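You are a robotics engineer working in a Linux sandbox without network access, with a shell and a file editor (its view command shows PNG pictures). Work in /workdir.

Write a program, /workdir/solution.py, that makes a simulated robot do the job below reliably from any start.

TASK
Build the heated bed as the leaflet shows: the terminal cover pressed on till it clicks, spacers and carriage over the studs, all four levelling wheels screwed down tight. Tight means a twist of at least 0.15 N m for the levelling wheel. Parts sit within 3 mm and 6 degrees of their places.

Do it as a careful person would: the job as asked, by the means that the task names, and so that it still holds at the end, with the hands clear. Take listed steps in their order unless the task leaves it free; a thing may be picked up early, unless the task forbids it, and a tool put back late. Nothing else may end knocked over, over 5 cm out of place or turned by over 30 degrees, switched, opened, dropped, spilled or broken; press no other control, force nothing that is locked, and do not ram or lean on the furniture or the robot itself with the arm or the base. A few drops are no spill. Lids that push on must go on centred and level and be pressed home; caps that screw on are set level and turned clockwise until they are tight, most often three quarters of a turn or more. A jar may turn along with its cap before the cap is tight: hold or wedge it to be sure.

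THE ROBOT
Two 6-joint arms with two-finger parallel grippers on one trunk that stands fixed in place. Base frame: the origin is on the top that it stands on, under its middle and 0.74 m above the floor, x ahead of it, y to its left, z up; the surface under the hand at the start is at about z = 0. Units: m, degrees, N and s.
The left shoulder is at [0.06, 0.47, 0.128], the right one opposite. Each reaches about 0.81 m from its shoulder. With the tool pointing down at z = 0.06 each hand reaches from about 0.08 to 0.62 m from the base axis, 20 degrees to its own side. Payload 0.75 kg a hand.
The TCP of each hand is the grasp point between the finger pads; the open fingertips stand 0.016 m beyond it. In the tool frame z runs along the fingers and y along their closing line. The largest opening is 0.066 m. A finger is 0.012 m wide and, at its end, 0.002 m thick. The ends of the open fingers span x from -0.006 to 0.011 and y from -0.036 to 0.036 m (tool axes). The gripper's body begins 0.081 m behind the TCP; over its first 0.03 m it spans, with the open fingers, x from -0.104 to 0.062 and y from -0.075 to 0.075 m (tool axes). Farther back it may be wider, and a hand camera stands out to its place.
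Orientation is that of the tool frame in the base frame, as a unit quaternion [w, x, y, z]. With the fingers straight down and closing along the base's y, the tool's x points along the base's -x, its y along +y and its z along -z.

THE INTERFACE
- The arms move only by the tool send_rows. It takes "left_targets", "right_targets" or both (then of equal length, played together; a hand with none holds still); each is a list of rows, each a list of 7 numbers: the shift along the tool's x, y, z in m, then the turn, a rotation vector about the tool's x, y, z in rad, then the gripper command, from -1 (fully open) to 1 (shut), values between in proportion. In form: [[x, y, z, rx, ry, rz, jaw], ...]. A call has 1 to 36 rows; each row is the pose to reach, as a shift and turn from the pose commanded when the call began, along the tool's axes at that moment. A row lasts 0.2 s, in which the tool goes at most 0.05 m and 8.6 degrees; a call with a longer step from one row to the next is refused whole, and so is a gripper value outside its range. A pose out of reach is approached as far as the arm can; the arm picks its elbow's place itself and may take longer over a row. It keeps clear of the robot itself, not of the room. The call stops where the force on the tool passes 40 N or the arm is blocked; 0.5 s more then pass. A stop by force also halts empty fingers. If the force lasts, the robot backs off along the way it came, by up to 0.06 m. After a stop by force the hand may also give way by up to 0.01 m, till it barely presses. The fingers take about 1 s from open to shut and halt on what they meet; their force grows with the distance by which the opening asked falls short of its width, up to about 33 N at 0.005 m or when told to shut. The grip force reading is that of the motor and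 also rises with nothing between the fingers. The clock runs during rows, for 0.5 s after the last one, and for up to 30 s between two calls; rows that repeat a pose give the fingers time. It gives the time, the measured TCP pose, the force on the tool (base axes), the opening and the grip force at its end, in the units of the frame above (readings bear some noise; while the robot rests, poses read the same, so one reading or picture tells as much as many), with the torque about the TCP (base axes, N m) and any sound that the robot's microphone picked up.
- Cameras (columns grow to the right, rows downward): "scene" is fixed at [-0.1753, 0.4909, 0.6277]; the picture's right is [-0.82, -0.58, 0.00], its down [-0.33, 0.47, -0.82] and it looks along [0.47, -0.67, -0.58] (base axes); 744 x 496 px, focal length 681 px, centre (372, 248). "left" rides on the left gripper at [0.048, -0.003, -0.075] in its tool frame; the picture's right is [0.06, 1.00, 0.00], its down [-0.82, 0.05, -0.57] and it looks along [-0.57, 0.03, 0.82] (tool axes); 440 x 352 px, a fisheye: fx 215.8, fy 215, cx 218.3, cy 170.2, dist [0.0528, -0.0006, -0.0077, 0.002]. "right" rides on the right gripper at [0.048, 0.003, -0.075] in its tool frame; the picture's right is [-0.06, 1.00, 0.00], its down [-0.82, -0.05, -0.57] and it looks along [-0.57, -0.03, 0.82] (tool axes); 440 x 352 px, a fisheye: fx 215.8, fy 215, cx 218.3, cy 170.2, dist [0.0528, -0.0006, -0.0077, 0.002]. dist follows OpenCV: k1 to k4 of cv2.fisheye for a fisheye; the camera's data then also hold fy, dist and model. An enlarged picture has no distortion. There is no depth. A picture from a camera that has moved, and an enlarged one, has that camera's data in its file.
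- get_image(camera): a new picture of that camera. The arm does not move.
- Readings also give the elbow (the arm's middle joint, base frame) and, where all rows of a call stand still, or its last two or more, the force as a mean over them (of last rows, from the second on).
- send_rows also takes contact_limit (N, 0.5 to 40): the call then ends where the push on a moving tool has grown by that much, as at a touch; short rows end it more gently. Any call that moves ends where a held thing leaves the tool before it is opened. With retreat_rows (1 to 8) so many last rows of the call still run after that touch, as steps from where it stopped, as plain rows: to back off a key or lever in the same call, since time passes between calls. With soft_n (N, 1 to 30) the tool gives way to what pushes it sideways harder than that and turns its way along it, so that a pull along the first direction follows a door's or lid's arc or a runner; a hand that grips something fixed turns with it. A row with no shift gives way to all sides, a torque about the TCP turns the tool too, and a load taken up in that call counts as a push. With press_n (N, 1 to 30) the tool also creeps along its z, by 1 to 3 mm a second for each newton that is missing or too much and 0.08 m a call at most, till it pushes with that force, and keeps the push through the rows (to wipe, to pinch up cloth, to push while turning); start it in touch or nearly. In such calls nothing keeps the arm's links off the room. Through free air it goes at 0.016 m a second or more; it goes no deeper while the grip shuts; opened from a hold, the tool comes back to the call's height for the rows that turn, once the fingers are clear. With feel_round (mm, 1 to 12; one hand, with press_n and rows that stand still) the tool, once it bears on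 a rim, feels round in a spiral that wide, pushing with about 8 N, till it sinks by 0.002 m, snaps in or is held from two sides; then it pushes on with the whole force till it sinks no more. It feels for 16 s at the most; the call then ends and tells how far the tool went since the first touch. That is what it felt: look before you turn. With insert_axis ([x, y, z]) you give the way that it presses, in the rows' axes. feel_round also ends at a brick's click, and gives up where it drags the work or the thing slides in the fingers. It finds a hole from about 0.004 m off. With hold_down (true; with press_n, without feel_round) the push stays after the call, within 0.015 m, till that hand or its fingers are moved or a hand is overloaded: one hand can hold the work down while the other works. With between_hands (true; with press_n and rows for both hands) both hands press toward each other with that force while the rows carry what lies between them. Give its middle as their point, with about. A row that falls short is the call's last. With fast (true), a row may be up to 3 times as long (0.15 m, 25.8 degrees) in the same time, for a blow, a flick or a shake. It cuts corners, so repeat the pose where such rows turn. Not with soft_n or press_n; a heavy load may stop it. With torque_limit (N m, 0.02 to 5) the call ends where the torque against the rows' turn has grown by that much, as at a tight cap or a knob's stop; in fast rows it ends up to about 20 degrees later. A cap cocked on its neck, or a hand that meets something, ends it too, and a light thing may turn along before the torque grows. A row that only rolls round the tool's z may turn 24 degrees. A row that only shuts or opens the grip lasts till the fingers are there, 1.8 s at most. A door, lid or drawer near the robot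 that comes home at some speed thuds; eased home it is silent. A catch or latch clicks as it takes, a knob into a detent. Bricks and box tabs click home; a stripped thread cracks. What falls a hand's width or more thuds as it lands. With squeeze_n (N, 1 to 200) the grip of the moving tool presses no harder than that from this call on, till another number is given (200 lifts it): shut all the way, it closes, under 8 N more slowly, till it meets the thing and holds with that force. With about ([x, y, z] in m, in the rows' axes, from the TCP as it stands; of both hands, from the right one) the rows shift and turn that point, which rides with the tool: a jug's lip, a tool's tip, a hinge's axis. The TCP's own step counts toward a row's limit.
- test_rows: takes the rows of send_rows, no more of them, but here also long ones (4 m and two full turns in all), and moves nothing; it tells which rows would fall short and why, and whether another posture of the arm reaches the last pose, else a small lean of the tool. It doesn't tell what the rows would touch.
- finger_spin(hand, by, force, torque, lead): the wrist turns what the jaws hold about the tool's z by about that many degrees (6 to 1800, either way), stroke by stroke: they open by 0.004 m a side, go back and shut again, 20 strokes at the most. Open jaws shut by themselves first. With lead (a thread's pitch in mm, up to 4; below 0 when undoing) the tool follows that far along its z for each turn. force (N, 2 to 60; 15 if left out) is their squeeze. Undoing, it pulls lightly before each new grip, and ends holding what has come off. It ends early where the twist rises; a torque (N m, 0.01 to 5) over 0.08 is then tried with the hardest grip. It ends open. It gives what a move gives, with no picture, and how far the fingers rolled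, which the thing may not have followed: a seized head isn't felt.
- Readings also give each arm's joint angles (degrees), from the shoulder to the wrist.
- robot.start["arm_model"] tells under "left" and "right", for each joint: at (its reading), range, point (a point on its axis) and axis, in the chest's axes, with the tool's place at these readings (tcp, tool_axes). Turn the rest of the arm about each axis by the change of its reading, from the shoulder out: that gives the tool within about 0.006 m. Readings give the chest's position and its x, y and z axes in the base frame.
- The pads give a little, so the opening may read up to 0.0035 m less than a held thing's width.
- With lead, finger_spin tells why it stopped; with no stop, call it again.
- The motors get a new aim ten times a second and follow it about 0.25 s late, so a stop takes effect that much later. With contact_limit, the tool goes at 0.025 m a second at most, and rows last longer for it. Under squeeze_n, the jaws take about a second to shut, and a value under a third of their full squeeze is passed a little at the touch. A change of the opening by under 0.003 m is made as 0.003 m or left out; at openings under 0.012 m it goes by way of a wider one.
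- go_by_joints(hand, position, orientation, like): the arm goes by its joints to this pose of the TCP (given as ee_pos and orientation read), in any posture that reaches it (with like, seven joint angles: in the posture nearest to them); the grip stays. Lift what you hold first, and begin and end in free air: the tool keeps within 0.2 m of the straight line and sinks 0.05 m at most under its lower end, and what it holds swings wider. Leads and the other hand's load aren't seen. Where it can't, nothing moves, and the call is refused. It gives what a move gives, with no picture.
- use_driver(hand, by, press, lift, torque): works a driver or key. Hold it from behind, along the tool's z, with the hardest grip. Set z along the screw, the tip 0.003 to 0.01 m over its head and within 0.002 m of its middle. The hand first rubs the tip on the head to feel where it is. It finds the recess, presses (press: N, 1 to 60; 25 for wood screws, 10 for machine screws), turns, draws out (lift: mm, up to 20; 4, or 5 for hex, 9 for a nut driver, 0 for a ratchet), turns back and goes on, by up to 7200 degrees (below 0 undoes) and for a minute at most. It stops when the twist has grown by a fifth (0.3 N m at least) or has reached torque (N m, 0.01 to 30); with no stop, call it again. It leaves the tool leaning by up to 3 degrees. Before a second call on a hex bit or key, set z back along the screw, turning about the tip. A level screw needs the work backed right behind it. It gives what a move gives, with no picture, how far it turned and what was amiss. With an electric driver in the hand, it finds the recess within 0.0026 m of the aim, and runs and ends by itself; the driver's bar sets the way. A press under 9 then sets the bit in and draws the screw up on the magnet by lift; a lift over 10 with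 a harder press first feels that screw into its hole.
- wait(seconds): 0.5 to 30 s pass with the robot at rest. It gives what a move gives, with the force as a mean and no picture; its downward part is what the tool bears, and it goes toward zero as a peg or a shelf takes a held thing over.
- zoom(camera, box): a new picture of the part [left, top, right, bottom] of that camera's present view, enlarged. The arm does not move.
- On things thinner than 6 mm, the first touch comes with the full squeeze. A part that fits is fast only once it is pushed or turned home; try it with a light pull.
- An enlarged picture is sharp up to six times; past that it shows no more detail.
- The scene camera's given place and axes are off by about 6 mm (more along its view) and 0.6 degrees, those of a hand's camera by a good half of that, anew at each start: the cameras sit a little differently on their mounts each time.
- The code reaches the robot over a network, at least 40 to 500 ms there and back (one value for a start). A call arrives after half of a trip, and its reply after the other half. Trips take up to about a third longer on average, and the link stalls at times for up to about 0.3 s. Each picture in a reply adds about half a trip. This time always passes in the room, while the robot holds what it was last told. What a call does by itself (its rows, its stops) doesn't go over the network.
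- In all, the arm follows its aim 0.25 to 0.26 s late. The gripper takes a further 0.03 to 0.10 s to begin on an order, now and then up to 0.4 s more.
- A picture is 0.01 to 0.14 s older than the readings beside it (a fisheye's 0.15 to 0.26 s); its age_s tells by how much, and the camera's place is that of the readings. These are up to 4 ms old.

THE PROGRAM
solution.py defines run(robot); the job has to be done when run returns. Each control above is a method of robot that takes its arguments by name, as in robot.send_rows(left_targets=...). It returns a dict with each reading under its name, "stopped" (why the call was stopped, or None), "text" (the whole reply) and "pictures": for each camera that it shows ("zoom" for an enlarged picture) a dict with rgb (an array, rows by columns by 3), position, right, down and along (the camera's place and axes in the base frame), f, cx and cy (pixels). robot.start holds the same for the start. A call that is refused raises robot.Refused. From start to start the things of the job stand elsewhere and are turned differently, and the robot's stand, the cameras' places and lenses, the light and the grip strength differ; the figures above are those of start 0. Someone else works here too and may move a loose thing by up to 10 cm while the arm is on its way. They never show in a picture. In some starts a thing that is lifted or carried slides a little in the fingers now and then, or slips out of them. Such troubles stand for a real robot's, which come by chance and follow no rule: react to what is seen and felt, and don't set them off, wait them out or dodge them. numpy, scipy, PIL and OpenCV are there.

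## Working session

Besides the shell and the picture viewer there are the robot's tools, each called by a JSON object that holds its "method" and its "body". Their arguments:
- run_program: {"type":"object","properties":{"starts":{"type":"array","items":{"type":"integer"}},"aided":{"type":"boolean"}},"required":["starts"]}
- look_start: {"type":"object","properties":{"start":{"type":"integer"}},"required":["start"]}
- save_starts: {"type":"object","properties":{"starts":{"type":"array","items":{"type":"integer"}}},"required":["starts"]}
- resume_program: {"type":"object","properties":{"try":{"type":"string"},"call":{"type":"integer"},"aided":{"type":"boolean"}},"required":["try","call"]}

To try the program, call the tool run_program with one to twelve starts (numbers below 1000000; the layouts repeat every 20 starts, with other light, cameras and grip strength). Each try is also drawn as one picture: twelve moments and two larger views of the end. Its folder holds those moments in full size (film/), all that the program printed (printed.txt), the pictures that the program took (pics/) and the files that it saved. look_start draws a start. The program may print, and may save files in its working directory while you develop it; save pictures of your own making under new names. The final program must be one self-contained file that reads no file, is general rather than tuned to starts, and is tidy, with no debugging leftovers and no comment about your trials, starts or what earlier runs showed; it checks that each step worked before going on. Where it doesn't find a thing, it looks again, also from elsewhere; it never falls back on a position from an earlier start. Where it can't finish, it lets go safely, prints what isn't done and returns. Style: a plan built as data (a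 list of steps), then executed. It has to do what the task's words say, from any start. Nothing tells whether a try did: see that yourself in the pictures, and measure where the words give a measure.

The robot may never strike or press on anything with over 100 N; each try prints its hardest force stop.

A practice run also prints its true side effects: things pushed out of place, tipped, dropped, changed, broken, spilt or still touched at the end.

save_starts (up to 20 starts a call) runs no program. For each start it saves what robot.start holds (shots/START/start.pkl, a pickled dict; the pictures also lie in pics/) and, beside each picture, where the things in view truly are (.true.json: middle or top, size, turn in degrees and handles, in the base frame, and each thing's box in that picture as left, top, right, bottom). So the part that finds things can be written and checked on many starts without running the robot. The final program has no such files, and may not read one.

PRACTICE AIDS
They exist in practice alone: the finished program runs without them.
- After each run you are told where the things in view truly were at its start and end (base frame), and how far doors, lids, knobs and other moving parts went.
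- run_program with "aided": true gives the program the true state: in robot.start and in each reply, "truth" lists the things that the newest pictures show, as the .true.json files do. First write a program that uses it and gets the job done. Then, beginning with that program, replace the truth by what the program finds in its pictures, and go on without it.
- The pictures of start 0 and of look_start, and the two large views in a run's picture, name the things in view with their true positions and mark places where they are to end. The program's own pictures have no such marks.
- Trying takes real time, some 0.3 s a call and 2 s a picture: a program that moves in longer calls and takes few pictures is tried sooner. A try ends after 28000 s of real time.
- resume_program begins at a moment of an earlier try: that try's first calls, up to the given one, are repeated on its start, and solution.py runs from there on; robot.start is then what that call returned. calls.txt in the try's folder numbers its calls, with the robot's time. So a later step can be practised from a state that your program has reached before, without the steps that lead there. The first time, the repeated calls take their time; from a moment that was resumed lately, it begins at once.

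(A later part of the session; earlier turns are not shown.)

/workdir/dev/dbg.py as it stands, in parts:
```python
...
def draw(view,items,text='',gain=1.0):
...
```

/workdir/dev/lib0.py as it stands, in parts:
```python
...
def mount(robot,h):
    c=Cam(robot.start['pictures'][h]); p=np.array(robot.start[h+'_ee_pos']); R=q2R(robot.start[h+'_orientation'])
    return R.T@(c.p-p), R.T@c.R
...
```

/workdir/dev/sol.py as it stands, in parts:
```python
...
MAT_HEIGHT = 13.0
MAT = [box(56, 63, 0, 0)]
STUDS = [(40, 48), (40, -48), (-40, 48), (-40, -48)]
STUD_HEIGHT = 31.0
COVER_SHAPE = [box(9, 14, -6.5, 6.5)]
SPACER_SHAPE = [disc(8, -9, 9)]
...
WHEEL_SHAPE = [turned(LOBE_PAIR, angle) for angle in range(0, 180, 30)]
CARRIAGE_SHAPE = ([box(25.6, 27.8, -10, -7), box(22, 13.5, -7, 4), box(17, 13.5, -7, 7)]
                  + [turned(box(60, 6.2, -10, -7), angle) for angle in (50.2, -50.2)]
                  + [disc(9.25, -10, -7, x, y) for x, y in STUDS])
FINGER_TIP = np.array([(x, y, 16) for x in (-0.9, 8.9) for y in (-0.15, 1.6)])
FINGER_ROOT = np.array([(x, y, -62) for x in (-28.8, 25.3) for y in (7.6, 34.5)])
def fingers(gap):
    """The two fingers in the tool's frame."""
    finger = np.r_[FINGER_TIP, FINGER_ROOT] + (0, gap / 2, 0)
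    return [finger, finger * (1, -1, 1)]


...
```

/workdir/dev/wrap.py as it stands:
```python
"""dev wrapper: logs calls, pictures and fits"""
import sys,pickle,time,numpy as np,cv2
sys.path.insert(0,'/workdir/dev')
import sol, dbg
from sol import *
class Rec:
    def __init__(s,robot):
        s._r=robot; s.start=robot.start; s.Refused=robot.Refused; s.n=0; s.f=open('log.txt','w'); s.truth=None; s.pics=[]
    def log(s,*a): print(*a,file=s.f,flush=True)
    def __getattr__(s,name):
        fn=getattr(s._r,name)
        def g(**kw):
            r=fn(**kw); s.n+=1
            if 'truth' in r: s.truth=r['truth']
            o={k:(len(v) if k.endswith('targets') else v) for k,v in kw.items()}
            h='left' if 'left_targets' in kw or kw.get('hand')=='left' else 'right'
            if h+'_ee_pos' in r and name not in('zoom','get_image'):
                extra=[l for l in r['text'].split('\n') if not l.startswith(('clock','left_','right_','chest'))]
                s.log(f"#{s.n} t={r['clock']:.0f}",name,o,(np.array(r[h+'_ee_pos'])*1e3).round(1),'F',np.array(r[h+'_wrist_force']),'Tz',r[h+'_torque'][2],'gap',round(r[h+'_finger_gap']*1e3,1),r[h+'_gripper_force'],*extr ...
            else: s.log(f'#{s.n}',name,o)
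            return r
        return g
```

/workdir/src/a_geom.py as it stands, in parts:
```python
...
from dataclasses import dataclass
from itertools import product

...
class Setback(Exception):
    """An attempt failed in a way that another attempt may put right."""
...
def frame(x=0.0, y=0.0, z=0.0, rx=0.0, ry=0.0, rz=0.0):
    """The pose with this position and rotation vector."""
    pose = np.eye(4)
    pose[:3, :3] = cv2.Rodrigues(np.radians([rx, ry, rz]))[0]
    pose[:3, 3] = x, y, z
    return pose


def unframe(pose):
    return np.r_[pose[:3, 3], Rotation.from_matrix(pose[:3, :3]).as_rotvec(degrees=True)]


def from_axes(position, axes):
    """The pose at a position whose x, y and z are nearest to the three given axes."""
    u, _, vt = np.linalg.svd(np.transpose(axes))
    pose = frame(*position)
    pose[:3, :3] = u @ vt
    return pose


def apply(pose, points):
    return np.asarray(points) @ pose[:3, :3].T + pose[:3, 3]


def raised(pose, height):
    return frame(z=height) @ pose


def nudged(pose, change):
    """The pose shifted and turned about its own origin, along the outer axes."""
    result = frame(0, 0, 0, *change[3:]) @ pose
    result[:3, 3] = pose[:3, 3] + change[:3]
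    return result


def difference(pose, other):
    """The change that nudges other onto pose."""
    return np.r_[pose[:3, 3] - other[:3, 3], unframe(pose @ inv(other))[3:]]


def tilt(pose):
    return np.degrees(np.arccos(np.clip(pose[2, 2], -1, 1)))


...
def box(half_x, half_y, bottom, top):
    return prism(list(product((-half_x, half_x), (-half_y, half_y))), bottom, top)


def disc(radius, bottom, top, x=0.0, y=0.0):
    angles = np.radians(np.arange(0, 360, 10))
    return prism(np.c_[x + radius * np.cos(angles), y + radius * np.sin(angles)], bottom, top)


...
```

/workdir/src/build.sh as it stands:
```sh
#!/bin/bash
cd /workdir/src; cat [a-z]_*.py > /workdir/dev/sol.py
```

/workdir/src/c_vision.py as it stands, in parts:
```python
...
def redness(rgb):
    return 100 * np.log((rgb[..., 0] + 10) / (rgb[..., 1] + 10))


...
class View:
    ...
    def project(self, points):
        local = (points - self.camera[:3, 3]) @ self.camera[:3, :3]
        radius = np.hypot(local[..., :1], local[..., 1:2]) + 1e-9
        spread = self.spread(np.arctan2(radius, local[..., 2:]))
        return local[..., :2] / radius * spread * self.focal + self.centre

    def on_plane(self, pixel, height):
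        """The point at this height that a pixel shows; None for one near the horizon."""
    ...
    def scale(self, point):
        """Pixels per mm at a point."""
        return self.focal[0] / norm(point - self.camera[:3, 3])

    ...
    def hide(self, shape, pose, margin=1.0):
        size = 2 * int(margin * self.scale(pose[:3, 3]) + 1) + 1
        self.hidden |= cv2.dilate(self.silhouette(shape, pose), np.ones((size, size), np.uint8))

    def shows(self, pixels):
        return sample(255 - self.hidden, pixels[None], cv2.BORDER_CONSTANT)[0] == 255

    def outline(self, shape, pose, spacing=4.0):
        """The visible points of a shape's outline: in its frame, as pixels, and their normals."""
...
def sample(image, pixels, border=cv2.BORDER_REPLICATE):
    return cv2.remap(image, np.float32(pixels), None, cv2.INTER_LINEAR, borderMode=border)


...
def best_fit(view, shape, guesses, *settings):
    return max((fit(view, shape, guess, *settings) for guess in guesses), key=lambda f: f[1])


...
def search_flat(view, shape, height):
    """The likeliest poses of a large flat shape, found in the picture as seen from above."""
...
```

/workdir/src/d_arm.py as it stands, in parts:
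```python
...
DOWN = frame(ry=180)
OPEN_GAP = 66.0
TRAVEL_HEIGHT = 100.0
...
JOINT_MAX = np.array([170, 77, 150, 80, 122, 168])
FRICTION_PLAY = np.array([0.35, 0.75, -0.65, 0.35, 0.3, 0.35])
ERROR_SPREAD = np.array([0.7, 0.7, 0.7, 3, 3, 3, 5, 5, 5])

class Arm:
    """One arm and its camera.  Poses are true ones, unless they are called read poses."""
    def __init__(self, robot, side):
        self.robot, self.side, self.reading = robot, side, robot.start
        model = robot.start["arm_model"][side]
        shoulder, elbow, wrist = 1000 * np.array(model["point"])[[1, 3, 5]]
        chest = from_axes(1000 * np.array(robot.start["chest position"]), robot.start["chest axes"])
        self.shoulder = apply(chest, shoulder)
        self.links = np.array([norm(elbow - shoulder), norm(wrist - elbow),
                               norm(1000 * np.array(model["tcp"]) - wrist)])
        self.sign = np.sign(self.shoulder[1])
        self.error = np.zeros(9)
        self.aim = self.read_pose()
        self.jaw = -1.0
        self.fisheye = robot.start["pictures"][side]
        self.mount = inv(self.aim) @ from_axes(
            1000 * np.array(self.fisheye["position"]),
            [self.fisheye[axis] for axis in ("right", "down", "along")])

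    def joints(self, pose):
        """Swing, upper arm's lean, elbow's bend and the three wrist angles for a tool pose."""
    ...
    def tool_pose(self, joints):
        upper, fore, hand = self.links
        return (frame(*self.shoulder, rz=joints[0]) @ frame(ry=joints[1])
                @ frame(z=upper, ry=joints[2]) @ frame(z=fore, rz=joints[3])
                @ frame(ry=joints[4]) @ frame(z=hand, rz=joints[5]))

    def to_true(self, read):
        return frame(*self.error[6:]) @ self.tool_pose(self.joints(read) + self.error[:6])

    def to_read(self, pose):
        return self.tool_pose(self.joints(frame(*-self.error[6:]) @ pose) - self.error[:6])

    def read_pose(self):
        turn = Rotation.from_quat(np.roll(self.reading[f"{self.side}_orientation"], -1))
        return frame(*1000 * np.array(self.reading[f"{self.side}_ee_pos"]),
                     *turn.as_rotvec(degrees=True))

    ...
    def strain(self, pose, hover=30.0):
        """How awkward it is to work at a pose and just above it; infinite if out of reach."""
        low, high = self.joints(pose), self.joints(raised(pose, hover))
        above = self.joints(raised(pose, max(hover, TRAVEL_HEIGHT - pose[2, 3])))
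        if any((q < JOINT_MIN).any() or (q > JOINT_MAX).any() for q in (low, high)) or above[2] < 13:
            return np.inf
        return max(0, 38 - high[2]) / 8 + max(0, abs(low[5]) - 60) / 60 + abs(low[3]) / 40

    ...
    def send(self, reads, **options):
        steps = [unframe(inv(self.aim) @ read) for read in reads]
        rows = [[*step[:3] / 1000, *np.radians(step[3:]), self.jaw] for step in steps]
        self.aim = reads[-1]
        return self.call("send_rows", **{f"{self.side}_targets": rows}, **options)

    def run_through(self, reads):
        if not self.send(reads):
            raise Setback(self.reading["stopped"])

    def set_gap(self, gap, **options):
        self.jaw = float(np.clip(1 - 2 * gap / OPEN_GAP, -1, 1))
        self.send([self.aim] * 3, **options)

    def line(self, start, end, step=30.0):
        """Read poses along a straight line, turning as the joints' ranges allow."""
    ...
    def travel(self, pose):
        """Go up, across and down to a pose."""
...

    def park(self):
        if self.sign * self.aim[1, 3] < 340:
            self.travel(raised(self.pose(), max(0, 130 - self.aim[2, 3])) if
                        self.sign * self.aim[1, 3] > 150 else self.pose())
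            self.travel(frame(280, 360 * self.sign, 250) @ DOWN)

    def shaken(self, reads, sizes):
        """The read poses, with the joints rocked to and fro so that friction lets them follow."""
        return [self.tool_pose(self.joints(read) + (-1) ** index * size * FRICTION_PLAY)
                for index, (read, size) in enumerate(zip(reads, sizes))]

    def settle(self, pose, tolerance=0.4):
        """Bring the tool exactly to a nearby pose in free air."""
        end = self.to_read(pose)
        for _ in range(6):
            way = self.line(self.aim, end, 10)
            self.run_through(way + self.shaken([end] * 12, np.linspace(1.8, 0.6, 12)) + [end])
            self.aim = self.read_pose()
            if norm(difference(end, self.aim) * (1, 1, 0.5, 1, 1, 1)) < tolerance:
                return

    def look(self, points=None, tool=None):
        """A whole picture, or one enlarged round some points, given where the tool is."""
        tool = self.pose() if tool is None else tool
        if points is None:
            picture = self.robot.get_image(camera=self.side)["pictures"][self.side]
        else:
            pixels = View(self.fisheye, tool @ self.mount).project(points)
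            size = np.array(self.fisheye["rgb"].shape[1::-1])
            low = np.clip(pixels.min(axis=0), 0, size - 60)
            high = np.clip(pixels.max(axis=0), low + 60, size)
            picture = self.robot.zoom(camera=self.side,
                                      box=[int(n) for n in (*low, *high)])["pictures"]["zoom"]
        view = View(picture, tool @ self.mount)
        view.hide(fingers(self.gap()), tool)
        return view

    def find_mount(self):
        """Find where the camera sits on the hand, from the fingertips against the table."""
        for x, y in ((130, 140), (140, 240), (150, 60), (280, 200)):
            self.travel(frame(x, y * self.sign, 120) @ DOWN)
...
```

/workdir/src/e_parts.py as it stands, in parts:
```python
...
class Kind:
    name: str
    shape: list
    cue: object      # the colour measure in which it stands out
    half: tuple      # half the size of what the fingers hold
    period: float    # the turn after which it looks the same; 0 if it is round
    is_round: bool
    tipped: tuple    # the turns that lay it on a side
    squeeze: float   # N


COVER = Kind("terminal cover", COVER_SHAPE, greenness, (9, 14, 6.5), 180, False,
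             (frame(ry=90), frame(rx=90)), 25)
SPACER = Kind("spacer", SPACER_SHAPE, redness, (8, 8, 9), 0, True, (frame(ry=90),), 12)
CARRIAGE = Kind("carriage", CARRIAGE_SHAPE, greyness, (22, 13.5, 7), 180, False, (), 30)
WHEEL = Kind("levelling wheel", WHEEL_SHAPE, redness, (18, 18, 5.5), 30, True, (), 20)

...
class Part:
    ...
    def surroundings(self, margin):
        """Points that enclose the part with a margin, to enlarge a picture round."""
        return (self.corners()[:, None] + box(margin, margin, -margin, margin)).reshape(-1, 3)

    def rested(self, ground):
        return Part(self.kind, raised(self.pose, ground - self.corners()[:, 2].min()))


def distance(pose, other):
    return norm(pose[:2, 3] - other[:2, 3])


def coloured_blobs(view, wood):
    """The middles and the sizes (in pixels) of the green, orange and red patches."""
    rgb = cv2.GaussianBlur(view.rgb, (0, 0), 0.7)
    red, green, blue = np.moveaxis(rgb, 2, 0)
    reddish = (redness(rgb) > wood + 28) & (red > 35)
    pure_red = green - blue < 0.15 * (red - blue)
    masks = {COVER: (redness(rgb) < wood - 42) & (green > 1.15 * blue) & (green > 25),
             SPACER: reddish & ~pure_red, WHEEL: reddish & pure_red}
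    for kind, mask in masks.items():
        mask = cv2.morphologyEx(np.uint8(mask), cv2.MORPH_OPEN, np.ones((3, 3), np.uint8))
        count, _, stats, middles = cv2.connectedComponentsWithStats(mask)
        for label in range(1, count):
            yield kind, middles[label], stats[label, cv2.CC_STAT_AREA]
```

```bash
cd /workdir/src && python - <<'E'
s=open('d_arm.py').read()
i=s.index('    def park(self):'); j=s.index('    def look(self')
s=s[:i]+'''    def park(self):
        if self.sign * self.aim[1, 3] < 330:
            self.rise(140 if self.sign * self.aim[1, 3] > 150 else TRAVEL_HEIGHT)
            self.travel(frame(280, 360 * self.sign, 250) @ DOWN)

    def rise(self, height):
        if self.aim[2, 3] < height:
            self.run_through(self.line(self.aim, raised(self.aim, height - self.aim[2, 3]), 12))

    def settle(self, pose, tolerance=np.inf):
        """Come down to a pose in free air until the tool rests within a tolerance of it.

        Friction holds each joint back by a fixed amount as long as it comes from the same
        side, so the tool backs off for every approach and aims beyond the pose by that lag.
        """
        read = self.to_read(pose)
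        for attempt in range(7):
            end = self.joints(read) + self.lag
            way = [self.tool_pose(end + FRICTION_PLAY * np.where(SIDEWAYS, side, down) + WRIST_LIFT * down)
                   for side, down in APPROACH]
            self.run_through(self.line(self.aim, way[0]) + way)
            self.lag += (end - self.joints(self.read_pose()) - self.lag) * (0.6 if attempt else 1)
            miss = difference(read, self.read_pose())
            if max(norm(miss[:2]), abs(miss[2]) / 3) < tolerance * (1 + attempt / 10):
                return

    def lower(self, height, step=3.0):
        """Go straight on down to a height; give how far above it the tool is held up."""
        depth = self.pose()[2, 3] - height
        self.run_through(self.line(self.aim, raised(self.aim, -depth), step))
        return self.pose()[2, 3] - height

    def wiggle(self):
        """Rock the joints so that friction lets the tool yield to what guides it."""
        rest = self.joints(self.aim)
        self.run_through([self.tool_pose(rest + (-1) ** (index // 2) * size * FRICTION_PLAY * (1, 0.5, -0.5, 1, 1, 1))
                          for index, size in enumerate(np.linspace(1.5, 0.6, 12))] + [self.aim])

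    def viewpoint(self, target, reach, yaw=0.0, sight=19.0):
        """A pose from which the camera looks down at a point from this far away."""
        x, y = (target - self.shoulder)[:2]
        ahead = self.mount[:3, 3] + reach * frame(ry=-sight)[:3, 2]
        for lean in (0, 10, 20, 30, 40):
            pose = (frame(*target, rz=np.degrees(np.arctan2(y, x))) @ frame(ry=-lean)
                    @ frame(rz=yaw) @ DOWN @ frame(*-ahead))
            if self.strain(pose, 0) < 4:
                return pose
        return None

'''+s[j:]
s=s.replace('''FRICTION_PLAY = np.array([0.35, 0.75, -0.65, 0.35, 0.3, 0.35])
''','''FRICTION_PLAY = np.array([0.35, 0.75, 0.65, 0.35, 0.3, 0.35])
SIDEWAYS = np.array([True, False, False, True, False, True])
WRIST_LIFT = np.array([0, 0, 0, 0, -1.7, 0])
APPROACH = ((-2.5, -2.3), (-0.7, -2.1), (1.2, -1.8), (1.2, -1.4), (0, -1), (0, -0.5), (0, 0))
''')
s=s.replace("        self.jaw = -1.0\n","        self.jaw = -1.0\n        self.lag = np.array([0, 0.3, 0.3, 0, -0.3, 0])\n")
open('d_arm.py','w').write(s)
s=open('e_parts.py').read()
i=s.index('def coloured_blobs')
s=s[:i]+'''def coloured_blobs(view, wood):
    """The kind, the middle and the size of each green, orange or red patch, in pixels."""
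    rgb = cv2.GaussianBlur(view.rgb, (0, 0), 0.7)
    red, green, blue = np.moveaxis(rgb, 2, 0)
    hue = (green - blue) / np.maximum(red - blue, 1)
    greenish = (redness(rgb) < wood - 34) & (green > 1.15 * blue) & (green > 25)
    reddish = (redness(rgb) > wood + 25) & (red > 30)
    for mask in (greenish, reddish):
        opened = cv2.morphologyEx(np.uint8(mask & (view.hidden == 0)), cv2.MORPH_OPEN,
                                  np.ones((3, 3), np.uint8))
        count, labels, stats, middles = cv2.connectedComponentsWithStats(opened)
        for label in range(1, count):
            is_orange = np.median(hue[labels == label]) > 0.27
            kind = COVER if mask is greenish else SPACER if is_orange else WHEEL
            yield kind, middles[label], stats[label, cv2.CC_STAT_AREA]


'''
open('e_parts.py','w').write(s)
E
cat > f_plan.py <<'E'
# ------------------------------------------------------------------------------ planning

BOARD = box(125, 270, -MAT_HEIGHT, -3)
FIXTURE = ([BOARD, box(58, 65, -3, 0), box(5.5, 10.5, 0, 9) + (46, 0, 0)]
           + [box(14, 14, -3, 2) + (1.28 * x, 1.21 * y, 0) for x, y in STUDS]
           + [disc(2.5, 0, STUD_HEIGHT, x, y) for x, y in STUDS])
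FINGER_ROOM = 14.0   # how much wider than a part the fingers open
LEANS = (0, -10, 10, -20, 20, -28, 28, -35, 35)


def hand_points(width):
    """Points on the fingers, both open and shut on a part, and under the gripper and its camera."""
    shares = np.linspace(0, 1, 14)[:, None, None] ** 1.6
    corners = FINGER_TIP + shares * (FINGER_ROOT - FINGER_TIP)
    finger = np.vstack([(1 - s) * corners[:, :2] + s * corners[:, 2:]
                        for s in np.linspace(0, 1, 5)]).reshape(-1, 3)
    pair = [(finger + (0, gap / 2, 0)) * (1, side, 1)
            for gap in (width, width + FINGER_ROOM) for side in (-1, 1)]
    body = np.mgrid[-104:62:18j, -75:75:16j, -81:-81:1j].reshape(3, -1).T
    camera = np.mgrid[50:70:3j, -24:24:6j, -60:-60:1j].reshape(3, -1).T
    return np.vstack([*pair, body, camera])


class Terrain:
    """The heights of the things on the table, on a grid of 1 mm."""

    CORNER, SIZE = np.array([-100, -600]), np.array([900, 1200])

    def __init__(self, bed, parts):
        self.bed = bed
        solids = ([apply(bed, piece) for piece in FIXTURE]
                  + [apply(part.pose, piece) for part in parts for piece in part.kind.shape])
        heights = np.zeros(self.SIZE, np.float32)
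        for solid in sorted(solids, key=lambda points: points[:, 2].max()):
            cv2.fillConvexPoly(heights, cv2.convexHull(self.cells(solid)[:, ::-1].copy()),
                               solid[:, 2].max())
        self.grown = {margin: cv2.dilate(heights, cv2.getStructuringElement(
            cv2.MORPH_ELLIPSE, (2 * margin + 1,) * 2)) for margin in (0, 1, 4, 8)}

    def cells(self, points):
        return np.int32(np.clip(np.round(points[..., :2] - self.CORNER), 0, self.SIZE - 1))

    def height(self, points, margin=0):
        cells = self.cells(points)
        return self.grown[margin][cells[..., 0], cells[..., 1]]

    def headroom(self, points, margin=1):
        return (points[:, 2] - self.height(points, margin)).min()

    def risk(self, hand):
        """How close the hand comes to things, to the leaflet and to what is beside the board."""
        if self.headroom(hand) < 1 or self.headroom(hand[hand[:, 2] > hand[:, 2].min() + 0] , 0) < 0:
            return np.inf
        x, y, z = apply(inv(self.bed), hand).T
        leaflet = max(0, (x - 145 - 0.5 * (z + MAT_HEIGHT)).max())
        beside = max(0, np.minimum(abs(y) - 320, 130 - z).max())
        return 2 * (self.headroom(hand, 4) < 1) + (self.headroom(hand, 8) < 1) + leaflet / 4 + beside / 20

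    def free_spots(self, radius):
        """Level places, in the middle of the table and round the bed, where a part has room."""
        spots = np.mgrid[130:440:12, -200:200:12].reshape(2, -1).T
        level = np.uint8(cv2.morphologyEx(self.grown[0], cv2.MORPH_GRADIENT, np.ones((3, 3))) == 0)
        room = cv2.distanceTransform(level, cv2.DIST_L2, 5)[tuple(self.cells(spots).T)] - radius
        ground = self.height(spots)
        usable = (room > 6) & (ground < MAT_HEIGHT - 1)
        return np.c_[spots, ground][usable], room[usable]


@dataclass
class Grip:
    arm: Arm
    closing: np.ndarray   # the fingers' closing line in the part's frame
    lean: float           # the tool's lean about that line
    cost: float = 0.0

    def width(self, kind):
        return 2 * (kind.half[0] if kind.is_round else abs(self.closing) @ kind.half)

    def tool(self, part, terrain):
        """The tool's pose, lifted as far as the fingertips need; and that lift."""
        closing = part.pose[:3, :3] @ self.closing
        down = np.array([0, 0, -1]) + closing[2] * closing
        pose = from_axes(part.pose[:3, 3], [np.cross(closing, down), closing, down])
        pose = pose @ frame(ry=self.lean) @ frame(0 if part.kind is WHEEL else -3, 0, -11)
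        lift = max(0, 2.5 - terrain.headroom(apply(pose, hand_points(self.width(part.kind)))))
        return raised(pose, lift), lift


def closing_lines(part):
    axis = part.pose[:3, 2]
    if not part.kind.is_round:
        lines = [sign * line for line in np.eye(3)[:2] for sign in (1, -1)]
        return [line for line in lines if abs(part.pose[2, :3] @ line) < 0.4]
    if abs(axis[2]) > 0.97:
        return [frame(rz=yaw)[:3, 0] for yaw in range(0, 360, 15)]
    across = np.cross(axis, (0, 0, 1)) @ part.pose[:3, :3]
    return [sign * across / norm(across) for sign in (1, -1)]


def possible_grips(arms, part, terrain):
    """The ways to take a part, best first, each with where it puts the part in the hand."""
    grips = []
    above_middle = part.corners()[:, 2].max() - part.pose[2, 3]
    for closing, lean in product(closing_lines(part), LEANS):
        grip = Grip(None, closing, lean)
        tool, lift = grip.tool(part, terrain)
        if lift > above_middle:
            continue
        cost = terrain.risk(apply(tool, hand_points(grip.width(part.kind)))) + lift / 2 + abs(lean) / 12
        for arm in arms:
            grips.append((Grip(arm, closing, lean, cost + arm.strain(tool)),
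                          right_way_up(part.kind, inv(tool) @ part.pose)))
    return sorted((g for g in grips if g[0].cost < np.inf), key=lambda g: g[0].cost)


def right_way_up(kind, held):
    """A spacer is the same either way up: take the end toward the hand as its top."""
    return held @ frame(rx=180) if kind is SPACER and held[2, 2] > 0 else held


def best_seating(arm, step, held, width, terrain):
    """The cost of putting a held part on its seat, and the seat as turned for that."""
    options = [(np.inf, None)]
    lean = 180 - tilt(held)
    if lean < step.kind.steepest:
        for yaw in range(0, 360, 15 if step.kind.is_round else 180):
            seat = frame(*step.seat, rz=yaw)
            tool = terrain.bed @ seat @ inv(held)
            cost = arm.strain(tool, step.depth + 15) + lean / 12
            if cost < np.inf:
                in_view = apply(tool, (30, 0, 0))[:2] - terrain.bed[:2, 3]
                options.append((cost + terrain.risk(apply(tool, hand_points(width)))
                                + norm(in_view) / 20, seat))
    return min(options, key=lambda option: option[0])


def best_setting(arm, finisher, kind, held, width, terrain):
    """The cost and the tool's pose for putting a held part down as upright as can be,
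    within easy reach of the arm that is to fit it."""
    radius = norm(np.vstack(kind.shape)[:, :2], axis=1).max()
    spots, room = terrain.free_spots(radius)
    stretch = [np.maximum(0, norm((spots - a.shoulder)[:, :2], axis=1) - 520) for a in (arm, finisher)]
    costs = np.maximum(0, 45 - room) / 6 + stretch[0] / 25 + stretch[1] / 10
    upright = np.degrees(np.arctan2(held[0, 2], -held[2, 2]))
    leans = {float(np.clip(upright, -limit, limit)) for limit in (35, 28, 20)}
    options = [(np.inf, None)]
    for index, yaw, lean in product(np.argsort(costs)[:12:2], range(0, 360, 30), leans):
        part = Part(kind, frame(*spots[index], rz=yaw) @ DOWN @ frame(ry=lean) @ held)
        part.pose[:2, 3] = spots[index, :2]
        tool = part.rested(spots[index, 2]).pose @ inv(held)
        cost = costs[index] + arm.strain(tool) + tilt(part.pose) / 2
        if cost < min(options, key=lambda option: option[0])[0]:
            options.append((cost + terrain.risk(apply(tool, hand_points(width))), tool))
    return min(options, key=lambda option: option[0])


E
sed -i 's/ or self.headroom(hand\[hand\[:, 2\] > hand\[:, 2\].min() + 0\] , 0) < 0:/:/' f_plan.py
python - <<'E'
s=open('/workdir/src/e_parts.py').read()
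s=s.replace("    squeeze: float   # N\n","    squeeze: float   # N\n    steepest: float  # how far the tool may lean when it fits the part\n")
s=s.replace("frame(rx=90)), 25)","frame(rx=90)), 25, 24)").replace("(frame(ry=90),), 12)","(frame(ry=90),), 12, 24)").replace("False, (), 30)","False, (), 30, 30)").replace("True, (), 20)","True, (), 20, 4)")
open('/workdir/src/e_parts.py','w').write(s)
s=open('/workdir/src/f_plan.py').read()
s=s.replace("def hand_points(width):","@cache\ndef hand_points(width):")
open('/workdir/src/f_plan.py','w').write(s)
s=open('/workdir/src/a_geom.py').read()
s=s.replace("from itertools","from functools import cache\nfrom itertools")
open('/workdir/src/a_geom.py','w').write(s)
E
cat > g_job.py <<'E'
# ------------------------------------------------------------------------------- the job

@dataclass
class Hold:
    """A part in a hand."""
    arm: Arm
    kind: Kind
    pose: np.ndarray   # in the tool's frame
    width: float


class Job:
    def __init__(self, robot):
        self.arms = [Arm(robot, "right"), Arm(robot, "left")]
        self.bed = None
        self.loose, self.fitted = [], []
        self.hold = None

    def use(self, arm):
        """Clear the way for an arm."""
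        for other in self.arms:
            if other is not arm:
                other.park()
        return arm

    def terrain(self, without=None):
        return Terrain(self.bed, [p for p in self.fitted + self.loose if p is not without])

    # ---- looking

    def overviews(self, arm):
        for x, y, yaw in ((370, 135, 0), (210, 135, 0)):
            self.use(arm).travel(frame(x, y * arm.sign, 250, rz=yaw * arm.sign) @ DOWN)
            yield arm.look()

    def find_bed(self):
        for arm in self.arms:
            for view in self.overviews(arm):
                guesses = [guess @ frame(rz=turn) for guess in search_flat(view, MAT, MAT_HEIGHT)[:2]
                           for turn in (0, 90)]
                pose, score = best_fit(view, MAT, guesses, (5, 5, 10, 3, 3, 4), 7, darkness, False)
                if score > 0.85 and len(view.outline(MAT, pose, 1)[0]) > 0.9 * self.rim_length(view, pose):
                    ends = [pose, pose @ frame(rz=180)]
                    brightness = [sample(view.rgb, view.project(apply(end, box(2, 8, 9, 9) + (46, 0, 0)))[None]).mean()
                                  for end in ends]
                    self.bed = level(ends[np.argmax(brightness)])
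                    return
        raise Setback("the bed is nowhere to be seen")

    @staticmethod
    def rim_length(view, pose):
        return cv2.arcLength(cv2.convexHull(np.float32(view.project(apply(pose, MAT[0])))), True)

    def see_bed(self, arm, guess, slack, search):
        view = arm.look(apply(guess, box(66, 73, 0, 0)))
        for part in self.fitted:
            view.hide(part.kind.shape, part.pose, 2)
        if self.hold:
            view.hide(self.hold.kind.shape, arm.pose() @ self.hold.pose, 2)
        pose, score = max((fit(view, MAT, guess, slack, width, darkness, False)
                           for width in (search, search / 2)), key=lambda f: f[1])
        if score < 0.7:
            raise Setback("the bed's rim is not where it was expected")
        return pose

    def calibrate(self, arm):
        """Find how far the arm's readings are off, from how it sees the bed from several sides."""
        seen = []
        for yaw in (0, 70, -70, 35, -35, 100, -100):
            pose = arm.viewpoint(self.bed[:3, 3], 215, yaw, 12)
            if pose is None or len(seen) == 3:
                continue
            self.use(arm).travel(pose)
            view = arm.look(apply(self.bed, box(95, 100, 0, 0)))
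            guesses = [self.bed] + [level(guess, self.bed) for guess in search_flat(view, MAT, MAT_HEIGHT)[:2]]
            pose, score = best_fit(view, MAT, guesses, (8, 8, 10, 3, 3, 4), 7, darkness, False)
            if score > 0.82:
                seen.append((arm.read_pose(), inv(arm.pose()) @ pose))
                self.adjust(arm, seen)
        if len(seen) < 2:
            raise Setback(f"the {arm.side} camera does not show the bed")

    def adjust(self, arm, seen):
        """Choose the arm's errors, and with the first arm the bed's place, to fit what was seen."""
        start, freedom = self.bed, 30.0 if arm is self.arms[0] else 0.01

        def misfit(values):
            arm.error = values[:9] * ERROR_SPREAD
            self.bed = nudged(start, freedom * np.r_[values[9:11], 0, 0, 0, values[11]])
            misses = [difference(arm.to_true(read) @ bed, self.bed) / (0.5, 0.5, 0.5, 0.2, 0.2, 0.2)
                      for read, bed in seen]
            return np.r_[np.ravel(misses), values]

        misfit(least_squares(misfit, np.zeros(12), x_scale=1.0, diff_step=1e-4).x)

    def scan(self, view):
        """Bring the list of the small loose parts up to date with a picture."""
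        for part in self.fitted:
            view.hide(part.kind.shape, part.pose, 3)
        terrain = Terrain(self.bed, [])
        board = view.project(apply(self.bed, np.mgrid[-110:110:8, -260:260:8, -3:-2].reshape(3, -1).T))
        colours = sample(view.rgb, board[view.shows(board)][None])[0]
        wood = np.median(redness(colours[colours[:, 0] > np.percentile(colours[:, 0], 50)]))

        def near(point):
            return norm((point - view.camera[:3, 3])[:2]) < 1.5 * view.camera[2, 3]

        self.loose = [part for part in self.loose if part.kind is CARRIAGE or not (
            near(part.pose[:3, 3]) and view.shows(view.project(part.surroundings(3)[::5])).all())]
        for kind, pixel, area in coloured_blobs(view, wood):
            point = view.on_plane(pixel, MAT_HEIGHT)
            if point is None:
                continue
            point = view.on_plane(pixel, min(terrain.height(point), MAT_HEIGHT) + kind.half[2])
            x, y, _ = apply(inv(self.bed), point)
            part = Part(kind, frame(*point))
            if (near(point) and point[0] > 70 and x < 150 and abs(y) < 350
                    and 0.4 < area / view.scale(point) ** 2 / (np.pi * kind.half[0] * kind.half[1]) < 5
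                    and not any(other.kind is kind and distance(other.pose, part.pose) < 1.8 * kind.half[1]
                                for other in self.loose)):
                self.loose.append(part)

    def find_carriage(self, view):
        pose, score = best_fit(view, CARRIAGE_SHAPE, search_flat(view, CARRIAGE_SHAPE, 20),
                               (5, 5, 5, 1, 1, 4), 6, greyness)
        if score > 0.75:
            self.loose = [p for p in self.loose if p.kind is not CARRIAGE] + [Part(CARRIAGE, pose)]

    def survey(self, arm):
        for view in self.overviews(arm):
            if not any(part.kind is CARRIAGE for part in self.loose + self.fitted):
                self.find_carriage(view)
            self.scan(view)

    def choose(self, step):
        """The loose part for a step that lies nearest to its seat."""
        seat = self.bed @ frame(*step.seat)
        for arm in (None, *self.arms):
            if arm:
                self.survey(arm)
            parts = [part for part in self.loose if part.kind is step.kind]
            if parts:
                return min(parts, key=lambda part: distance(part.pose, seat))
        raise Setback(f"no loose {step.kind.name} is to be seen")

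    def inspect(self, part):
        """Look at a part from close by; give it with its exact pose."""
        kind = part.kind
        arm = min(self.arms, key=lambda a: norm(a.shoulder - part.pose[:3, 3]) + 0.2 * abs(a.aim[1, 3]))
        pose = arm.viewpoint(part.pose[:3, 3], 210 if kind is CARRIAGE else 165)
        if pose is None:
            self.loose.remove(part)
            raise Setback(f"a {kind.name} lies out of reach")
        self.use(arm).travel(pose)
        self.scan(arm.look())
        part = min((p for p in self.loose if p.kind is kind), default=None,
                   key=lambda p: distance(p.pose, part.pose) ) if any(
            p.kind is kind and distance(p.pose, part.pose) < 30 for p in self.loose) else None
        if part is None:
            raise Setback(f"the {kind.name} has been moved")
        view = arm.look(part.surroundings(14))
        if kind is CARRIAGE:
            guesses = [part.pose] + search_flat(view, kind.shape, 20)[:2]
        else:
            guesses = [frame(*part.pose[:3, 3], rz=yaw) for yaw in np.linspace(0, kind.period, 7)[:6 if kind.period else 1]]
            guesses += [frame(*part.pose[:3, 3], rz=yaw) @ turn for turn in kind.tipped for yaw in range(0, 180, 30)]
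        fits = [fit(view, kind.shape, guess, (5, 5, 6, 0.5, 0.5, 20), 5, kind.cue) for guess in guesses]
        pose, score = max(fits, key=lambda f: f[1])
        if score < 0.9:
            leaning = best_fit(view, kind.shape, [f[0] for f in fits], (5, 5, 6, 25, 25, 25), 4, kind.cue)
            if leaning[1] > score + 0.12:
                pose, score = leaning
        if score < 0.6:
            self.loose.remove(part)
            raise Setback(f"what looked like a {kind.name} is none")
        part.pose = pose
        return part

    # ---- handling

    def plan_grip(self, part, step):
        """The best way to take a part, and whether it can go straight to its seat from there."""
        terrain = self.terrain(without=part)
        grips = possible_grips(self.arms, part, terrain)
        best = (DIRECT_LIMIT, None)
        for grip, held in grips:
            if grip.cost < best[0] - 1:
                cost = grip.cost + best_seating(grip.arm, step, held, grip.width(part.kind), terrain)[0]
                best = min(best, (cost, grip), key=lambda option: option[0])
        if best[1]:
            return best[1], True
        best = (np.inf, None)
        for grip, held in sorted(grips, key=lambda g: g[0].cost + max(0, 145 - tilt(g[1])) / 2)[:8]:
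            cost = grip.cost + best_setting(grip.arm, self.finisher(step), part.kind, held,
                                            grip.width(part.kind), terrain)[0]
            best = min(best, (cost, grip), key=lambda option: option[0])
        if best[1] is None:
            raise Setback(f"there is no room to take the {part.kind.name}")
        return best[1], False

    def finisher(self, step):
        return min(self.arms, key=lambda arm: norm(arm.shoulder - apply(self.bed, step.seat)))

    def pick_up(self, part, grip):
        arm, kind, width = self.use(grip.arm), part.kind, grip.width(part.kind)
        terrain = self.terrain(without=part)
        tool, _ = grip.tool(part, terrain)
        clear = part.corners()[:, 2].max() - apply(tool, hand_points(width))[:, 2].min() + 4
        arm.jaw = float(1 - 2 * (width + FINGER_ROOM) / OPEN_GAP)
        arm.travel(raised(tool, clear + 35))
        arm.settle(raised(tool, clear + 10))
        pose, score = fit(arm.look(part.surroundings(8)), kind.shape, part.pose,
                          (4, 4, 2, 0.5, 0.5, 3), 4, kind.cue)
        if score < 0.55:
            raise Setback(f"the {kind.name} has been moved")
        part.pose = pose
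        tool, _ = grip.tool(part, terrain)
        arm.settle(raised(tool, clear), 0.7 if kind is WHEEL else 1.2)
        if arm.lower(tool[2, 3]) > 3.5:
            raise Setback("the fingers have landed on something")
        held = right_way_up(kind, inv(arm.pose()) @ part.pose)
        held[1, 3] = 0
        arm.set_gap(0, squeeze_n=kind.squeeze)
        self.loose.remove(part)
        self.hold = Hold(arm, kind, held, width)
        arm.rise(arm.aim[2, 3] + 35)
        self.see_held()

    def see_held(self):
        """Measure how the part sits in the fingers."""
        hold = self.hold
        if not -5 < hold.arm.gap() - hold.width < 3:
            raise Setback(f"the fingers don't hold the {hold.kind.name}")
        view = hold.arm.look(Part(hold.kind, hold.pose).surroundings(5), np.eye(4))
        spin = 10 if hold.kind is WHEEL else 2
        pose, score = fit(view, hold.kind.shape, hold.pose, (2, 1, 2, 1, 2, spin), 2.5, hold.kind.cue)
        if score < 0.8:
            guesses = [nudged(hold.pose, (0, 0, dz, 0, turn, dyaw)) for dz, turn, dyaw in
                       product((0, 4), (0, -12, 12), (0, 15) if hold.kind is WHEEL else (0,))]
            other = best_fit(view, hold.kind.shape, guesses, (4, 1, 4, 2, 12, spin), 5, hold.kind.cue)
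            if other[1] > score + 0.05:
                pose, score = other
        if score < 0.5:
            raise Setback(f"the {hold.kind.name} can't be made out in the fingers")
        hold.pose = pose

    def let_go(self):
        hold, self.hold = self.hold, None
        hold.arm.set_gap(hold.width + FINGER_ROOM)
        hold.arm.rise(hold.arm.aim[2, 3] + 45)

    def set_down(self, step):
        hold = self.hold
        arm, kind = hold.arm, hold.kind
        _, tool = best_setting(arm, self.finisher(step), kind, hold.pose, hold.width, self.terrain())
        if tool is None:
            raise Setback(f"there is no room to put the {kind.name} down")
        arm.travel(raised(tool, 40))
        arm.settle(raised(tool, 14))
        arm.lower(tool[2, 3] - 1)
        self.loose.append(Part(kind, tool @ hold.pose))
        self.let_go()

    def fetch(self, step):
        """Get a part into a hand such that it can go on its seat, by way of the table if need be."""
        for _ in range(5):
            part = self.inspect(self.choose(step))
            grip, direct = self.plan_grip(part, step)
            self.pick_up(part, grip)
            if direct:
                return
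            self.set_down(step)
        raise Setback(f"the {step.kind.name} won't stand up")

    def line_up(self, step):
        """Bring the held part exactly over its seat; give the tool's pose with the part seated."""
        hold, arm = self.hold, self.hold.arm
        _, seat = best_seating(arm, step, hold.pose, hold.width, self.terrain())
        if seat is None:
            raise Setback(f"the {hold.kind.name} sits badly in the fingers")
        tool = self.bed @ seat @ inv(hold.pose)
        arm.travel(raised(tool, step.depth + 35))
        arm.settle(raised(tool, step.depth + 15))
        bed = self.bed
        for attempt in range(5):
            self.see_held()
            if attempt < 2:
                bed = self.see_bed(arm, bed, (3, 3, 1.5, 0.4, 0.4, 1), 4)
            tool = bed @ seat @ inv(hold.pose)
            miss = difference(raised(bed @ seat, step.depth + 3.5), arm.pose() @ hold.pose)
            if attempt and norm(miss[:2]) < 0.7 and abs(miss[2]) < 2.5 and (hold.kind.is_round or abs(miss[5]) < 0.6):
                break
            arm.settle(raised(tool, step.depth + 3.5), 0.55)
        return tool

    def slip_on(self, step):
        """Put the held part over its studs and let go of it."""
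        arm, tool = self.hold.arm, self.line_up(step)
        for height in (step.depth - 6, -1):
            if arm.lower(tool[2, 3] + height) > 3:
                arm.wiggle()
                if arm.pose()[2, 3] > tool[2, 3] + height + 3:
                    raise Setback(f"the {step.kind.name} is caught on a stud")
        self.let_go()


DIRECT_LIMIT = 16.0


def level(pose, like=None):
    """The bed's pose made level and of the right height, facing the same way as another."""
    heading = np.degrees(np.arctan2(pose[1, 0], pose[0, 0]))
    if like is not None and pose[:3, 0] @ like[:3, 0] < 0:
        heading += 180
    return frame(*pose[:2, 3], MAT_HEIGHT, rz=heading)


@dataclass
class Step:
    kind: Kind
    seat: tuple     # where the part's middle ends, in the bed's frame
    depth: float    # how far above that it first meets the bed
    method: object


PLAN = ([Step(COVER, (46, 0, 6.5), 9, None)]
        + [Step(SPACER, (x, y, 9), STUD_HEIGHT, Job.slip_on) for x, y in STUDS]
        + [Step(CARRIAGE, (0, 0, 28), STUD_HEIGHT - 18, Job.slip_on)]
        + [Step(WHEEL, (x, y, 26.5), STUD_HEIGHT - 21, None) for x, y in STUDS])
E
./build.sh; cat >> /workdir/dev/wrap.py <<'E'

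import os,traceback,functools
NAMES={id(MAT):'mat',id(COVER_SHAPE):'cover',id(SPACER_SHAPE):'spacer',id(WHEEL_SHAPE):'wheel',id(CARRIAGE_SHAPE):'carriage'}
def instrument(R):
    os.makedirs('fits',exist_ok=True); real=sol.fit; cur={}
    def flush():
        if cur:
            v=cur['view']; b=max(cur['res'],key=lambda r:r[0][1]); (T,sc),shape,guess=b[0],b[1],b[2]
            R.log(f"   fit#{cur['n']}",NAMES.get(id(shape),'fingers'),f"n={len(cur['res'])} score={sc:.2f}",unframe(T)[:3].round(1),'d',difference(T,guess).round(1),'tilt',round(tilt(T),1))
            cv2.imwrite(f"fits/{cur['n']:04d}_{NAMES.get(id(shape),'f')}.png",dbg.draw(v,[(shape,guess,(255,0,0)),(shape,T,(0,255,0))],f"#{cur['n']} {sc:.2f}",1.3))
            rgb=v.rgb; v.rgb=rgb.astype(np.uint8)
            pickle.dump((v,[(r[0],NAMES.get(id(r[1]),r[1]),r[2],[getattr(x,'__name__',x) for x in r[3]]) for r in cur['res']]),open(f"fits/{cur['n']:04d}.pkl",'wb')); v.rgb=rgb
            cur.clear()
    def fit(view,shape,guess,*a,**k):
        if cur and (cur['view'] is not view or len(cur['res'][0][1])!=len(shape)): flush()
        r=real(view,shape,guess,*a,**k)
        cur.setdefault('view',view); cur.setdefault('n',R.n); cur.setdefault('res',[]).append((r,shape,guess,a)); return r
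    sol.fit=fit; R.flush=flush
    def trace(cls,name,show=None):
        f=getattr(cls,name)
        @functools.wraps(f)
        def g(self,*a,**k):
            if name not in('settle','lower','see_held','see_bed'): flush(); R.log('>',name,*[getattr(getattr(x,'kind',x),'name',getattr(x,'side','')) for x in a if not isinstance(x,np.ndarray)])
            n=R.n
            try: r=f(self,*a,**k)
            except Setback as e: flush(); R.log('!! Setback in',name,':',e); raise
            flush()
            if show: R.log('  =',name,*show(self,r,a,R.n-n))
            return r
        setattr(cls,name,g)
    for n in('inspect','pick_up','set_down','line_up','find_bed','see_bed','confirm','recover','let_go'):
        if hasattr(Job,n): trace(Job,n)
    trace(Job,'see_held',lambda s,r,a,n:(s.hold.pose[:3,3].round(2),'axis',s.hold.pose[:3,2].round(3),'gap',round(s.hold.arm.gap(),1)))
    trace(Job,'calibrate',lambda s,r,a,n:(a[0].error,unframe(s.bed)))
    trace(Job,'survey',lambda s,r,a,n:[(p.kind.name.split()[-1][:2],*p.pose[:2,3].round().astype(int).tolist()) for p in s.loose])
    trace(Job,'plan_grip',lambda s,r,a,n:(r[0].arm.side,'lean',r[0].lean,'cost',round(r[0].cost,1),'direct',r[1],'closing',(a[0].pose[:3,:3]@r[0].closing).round(2)))
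    trace(Arm,'settle',lambda s,r,a,n:(n,difference(s.pose(),a[0])))
    trace(Arm,'lower',lambda s,r,a,n:(round(r,1),))
E
python - <<'E'
s=open('/workdir/dev/wrap.py').read()
s=s.replace("l.startswith(('clock','left_','right_','chest'))","l.startswith(('clock','left_','right_','chest','right joints','left joints'))")
s=s.replace("            r=fn(**kw); s.n+=1","            s.flush(); r=fn(**kw); s.n+=1").replace("s.pics=[]","s.flush=lambda:None")
s=s.replace("o={k:(len(v) if k.endswith('targets') else v) for k,v in kw.items()}","o=' '.join(k[0].upper()+str(len(v)) if k.endswith('targets') else f'{k}={v}' for k,v in kw.items())")
open('/workdir/dev/wrap.py','w').write(s)
E
cat > /workdir/solution.py <<'E'
import sys; sys.path.insert(0,'/workdir/dev')
from wrap import *
def run(robot):
    R=Rec(robot); instrument(R); J=Job(R)
    try:
        for arm in J.arms:
            J.use(arm).find_mount()
            if J.bed is None: J.find_bed()
            J.calibrate(arm); J.survey(arm)
        step=PLAN[0]
        part=J.inspect(J.choose(step))
        if tilt(part.pose)>60:
            arm=min(J.arms,key=lambda a:abs(a.aim[1,3]))
            for yaw in (-120,-40,40,120):
                p=arm.viewpoint(part.pose[:3,3],150,yaw,45)
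                if p is not None: arm.travel(p); arm.look(part.surroundings(10))
        else:
            J.fetch(step); tool=J.line_up(step); arm=J.hold.arm
            for h in (4,0,-4,-8,-12,-16,-20,-24):
                arm.send([raised(arm.aim,-4 if h<4 else tool[2,3]+4-arm.pose()[2,3])]*2); R.log('  press',h,difference(arm.pose(),tool))
                if 'click' in arm.reading['text']: break
            J.see_held(); J.let_go(); J.fitted.append(Part(COVER,J.bed@frame(*step.seat)))
            arm.look(J.fitted[-1].surroundings(10))
        for step in PLAN[1:6]:
            J.fetch(step); step.method(J,step); J.fitted.append(Part(step.kind,J.bed@frame(*step.seat)))
    except Exception: R.flush(); R.log(traceback.format_exc())
    finally:
        R.flush(); J.robot=None
        for a in J.arms: a.robot=None
        pickle.dump((R.n,J),open('job.pkl','wb'))
E
cd /workdir/dev && python -c "import sol"
```

```text
(no output)
```

{"method": "run_program", "body": {"starts": [1,8], "aided": true}}

```text
start 1: the program ran to its end; ended at 114 s after 55 calls; force stops 0; side effects: hb spacer1 is still touched; picture: runs/010_start1/film.png
truly, at the start (base frame, m): silicone spacer middle [0.217, 0.189, 0.009], turned 36.0 degrees; silicone spacer middle [0.305, 0.094, 0.019], turned -6.0 degrees; silicone spacer middle [0.199, 0.029, 0.009], turned -34.0 degrees; silicone spacer middle [0.212, 0.086, 0.009], turned 51.0 degrees; bed carriage middle [0.39, 0.12, 0.019], turned -84.0 degrees; terminal cover middle [0.272, 0.069, 0.017], turned 95.0 degrees; levelling wheel middle [0.353, -0.163, 0.016], turned -70.0 degrees; levelling wheel middle [0.325, -0.271, 0.016], turned -13.0 degrees; levelling wheel middle [0.471, -0.247,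 0.016], turned 0.0 degrees; levelling wheel middle [0.435, -0.173, 0.016], turned -119.0 degrees; heated bed middle [0.35, -0.06, 0.027], turned -90.0 degrees; bed kit board middle [0.35, -0.06, 0.008], turned -90.0 degrees; heated bed leaflet middle [0.64, 0.022, 0.133], turned -96.0 degrees; folded teal t-shirt middle [0.322, -0.5, 0.052], turned -90.0 degrees; folded teal t-shirt middle [0.333, -0.501, 0.031], turned -89.0 degrees; teal t-shirt middle [0.365, 0.423, 0.039], its own corners (two of the hem, then the upper outer ends) [[0.361, 0.343, 0.006], [0.342, 0.419, 0.005], [0.464, 0.44, 0.005], [0.292, 0.363, 0.007]], the middle of its top edge [0.418, 0.514, 0.005], 17% lying open
truly, at the end (base frame, m): silicone spacer middle [0.217, 0.189, 0.009], turned 36.0 degrees; silicone spacer middle [0.301, 0.099, 0.039], turned -6.0 degrees; silicone spacer middle [0.199, 0.029, 0.009], turned -34.0 degrees; silicone spacer middle [0.212, 0.086, 0.009], turned 51.0 degrees; bed carriage middle [0.39, 0.12, 0.019], turned -84.0 degrees; terminal cover middle [0.272, 0.069, 0.017], turned 95.0 degrees; levelling wheel middle [0.353, -0.163, 0.016], turned -70.0 degrees; levelling wheel middle [0.325, -0.271, 0.016], turned -13.0 degrees; levelling wheel middle [0.471, -0.247, 0.016], turned 0.0 degrees; levelling wheel middle [0.435, -0.173, 0.016], turned -119.0 degrees; heated bed middle [0.35, -0.06, 0.027], turned -90.0 degrees; bed kit board middle [0.35, -0.06, 0.008], turned -90.0 degrees; folded teal t-shirt middle [0.322, -0.5, 0.052], turned -90.0 degrees; folded teal t-shirt middle [0.333, -0.501, 0.031], turned -89.0 degrees; folded teal t-shirt middle [0.324, -0.498, 0.01], turned -91.0 degrees; washing tub middle [0.375, 0.415, 0.03], turned 0.0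 degrees

start 8: the program ran to its end; ended at 175 s after 86 calls; force stops 0; side effects: hb spacer2 is still touched; picture: runs/010_start8/film.png
truly, at the start (base frame, m): silicone spacer middle [0.289, 0.2, 0.019], turned 96.0 degrees; silicone spacer middle [0.297, 0.097, 0.019], turned 27.0 degrees; silicone spacer middle [0.235, -0.028, 0.019], turned -18.0 degrees; silicone spacer middle [0.242, 0.134, 0.019], turned -106.0 degrees; bed carriage middle [0.39, 0.12, 0.019], turned -84.0 degrees; terminal cover middle [0.2, -0.202, 0.009], turned 97.0 degrees; levelling wheel middle [0.346, -0.196, 0.016], turned 81.0 degrees; levelling wheel middle [0.318, -0.28, 0.016], turned -67.0 degrees; levelling wheel middle [0.45, -0.195, 0.016], turned -95.0 degrees; levelling wheel middle [0.394, -0.264, 0.016], turned 17.0 degrees; heated bed middle [0.35, -0.06, 0.027], turned -90.0 degrees; bed kit board middle [0.35, -0.06, 0.008], turned -90.0 degrees; heated bed leaflet middle [0.633, 0.039, 0.133], turned -85.0 degrees; folded teal t-shirt middle [0.322, -0.5, 0.052], turned -90.0 degrees; folded teal t-shirt middle [0.333, -0.501, 0.031], turned -89.0 degrees; folded teal t-shirt middle [0.324, -0.498, 0.01], turned -91.0 degrees
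truly, at the end (base frame, m): silicone spacer middle [0.289, 0.2, 0.019], turned 96.0 degrees; silicone spacer middle [0.389, -0.013, 0.023], turned 11.0 degrees; silicone spacer middle [0.233, -0.036, 0.041], turned -18.0 degrees; silicone spacer middle [0.242, 0.134, 0.019], turned -106.0 degrees; bed carriage middle [0.39, 0.12, 0.019], turned -84.0 degrees; terminal cover middle [0.2, -0.202, 0.009], turned 97.0 degrees; levelling wheel middle [0.346, -0.196, 0.016], turned 81.0 degrees; levelling wheel middle [0.318, -0.28, 0.016], turned -67.0 degrees; levelling wheel middle [0.45, -0.195, 0.016], turned -95.0 degrees; levelling wheel middle [0.394, -0.264, 0.016], turned 17.0 degrees; heated bed middle [0.35, -0.061, 0.027], turned -90.0 degrees; bed kit board middle [0.35, -0.06, 0.008], turned -90.0 degrees; teal t-shirt middle [0.365, 0.423, 0.039], its own corners (two of the hem, then the upper outer ends) [[0.361, 0.343, 0.006], [0.342, 0.419, 0.005], [0.464, 0.44, 0.005], [0.292, 0.363, 0.007]], the middle of its top edge [0.418, 0.514, 0.005], 17% lying open; washing tub middle [0.375, 0.415, 0.03], turned 0.0 degrees; heated bed leaflet middle [0.633, 0.039, 0.133], turned -85.0 degrees
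```

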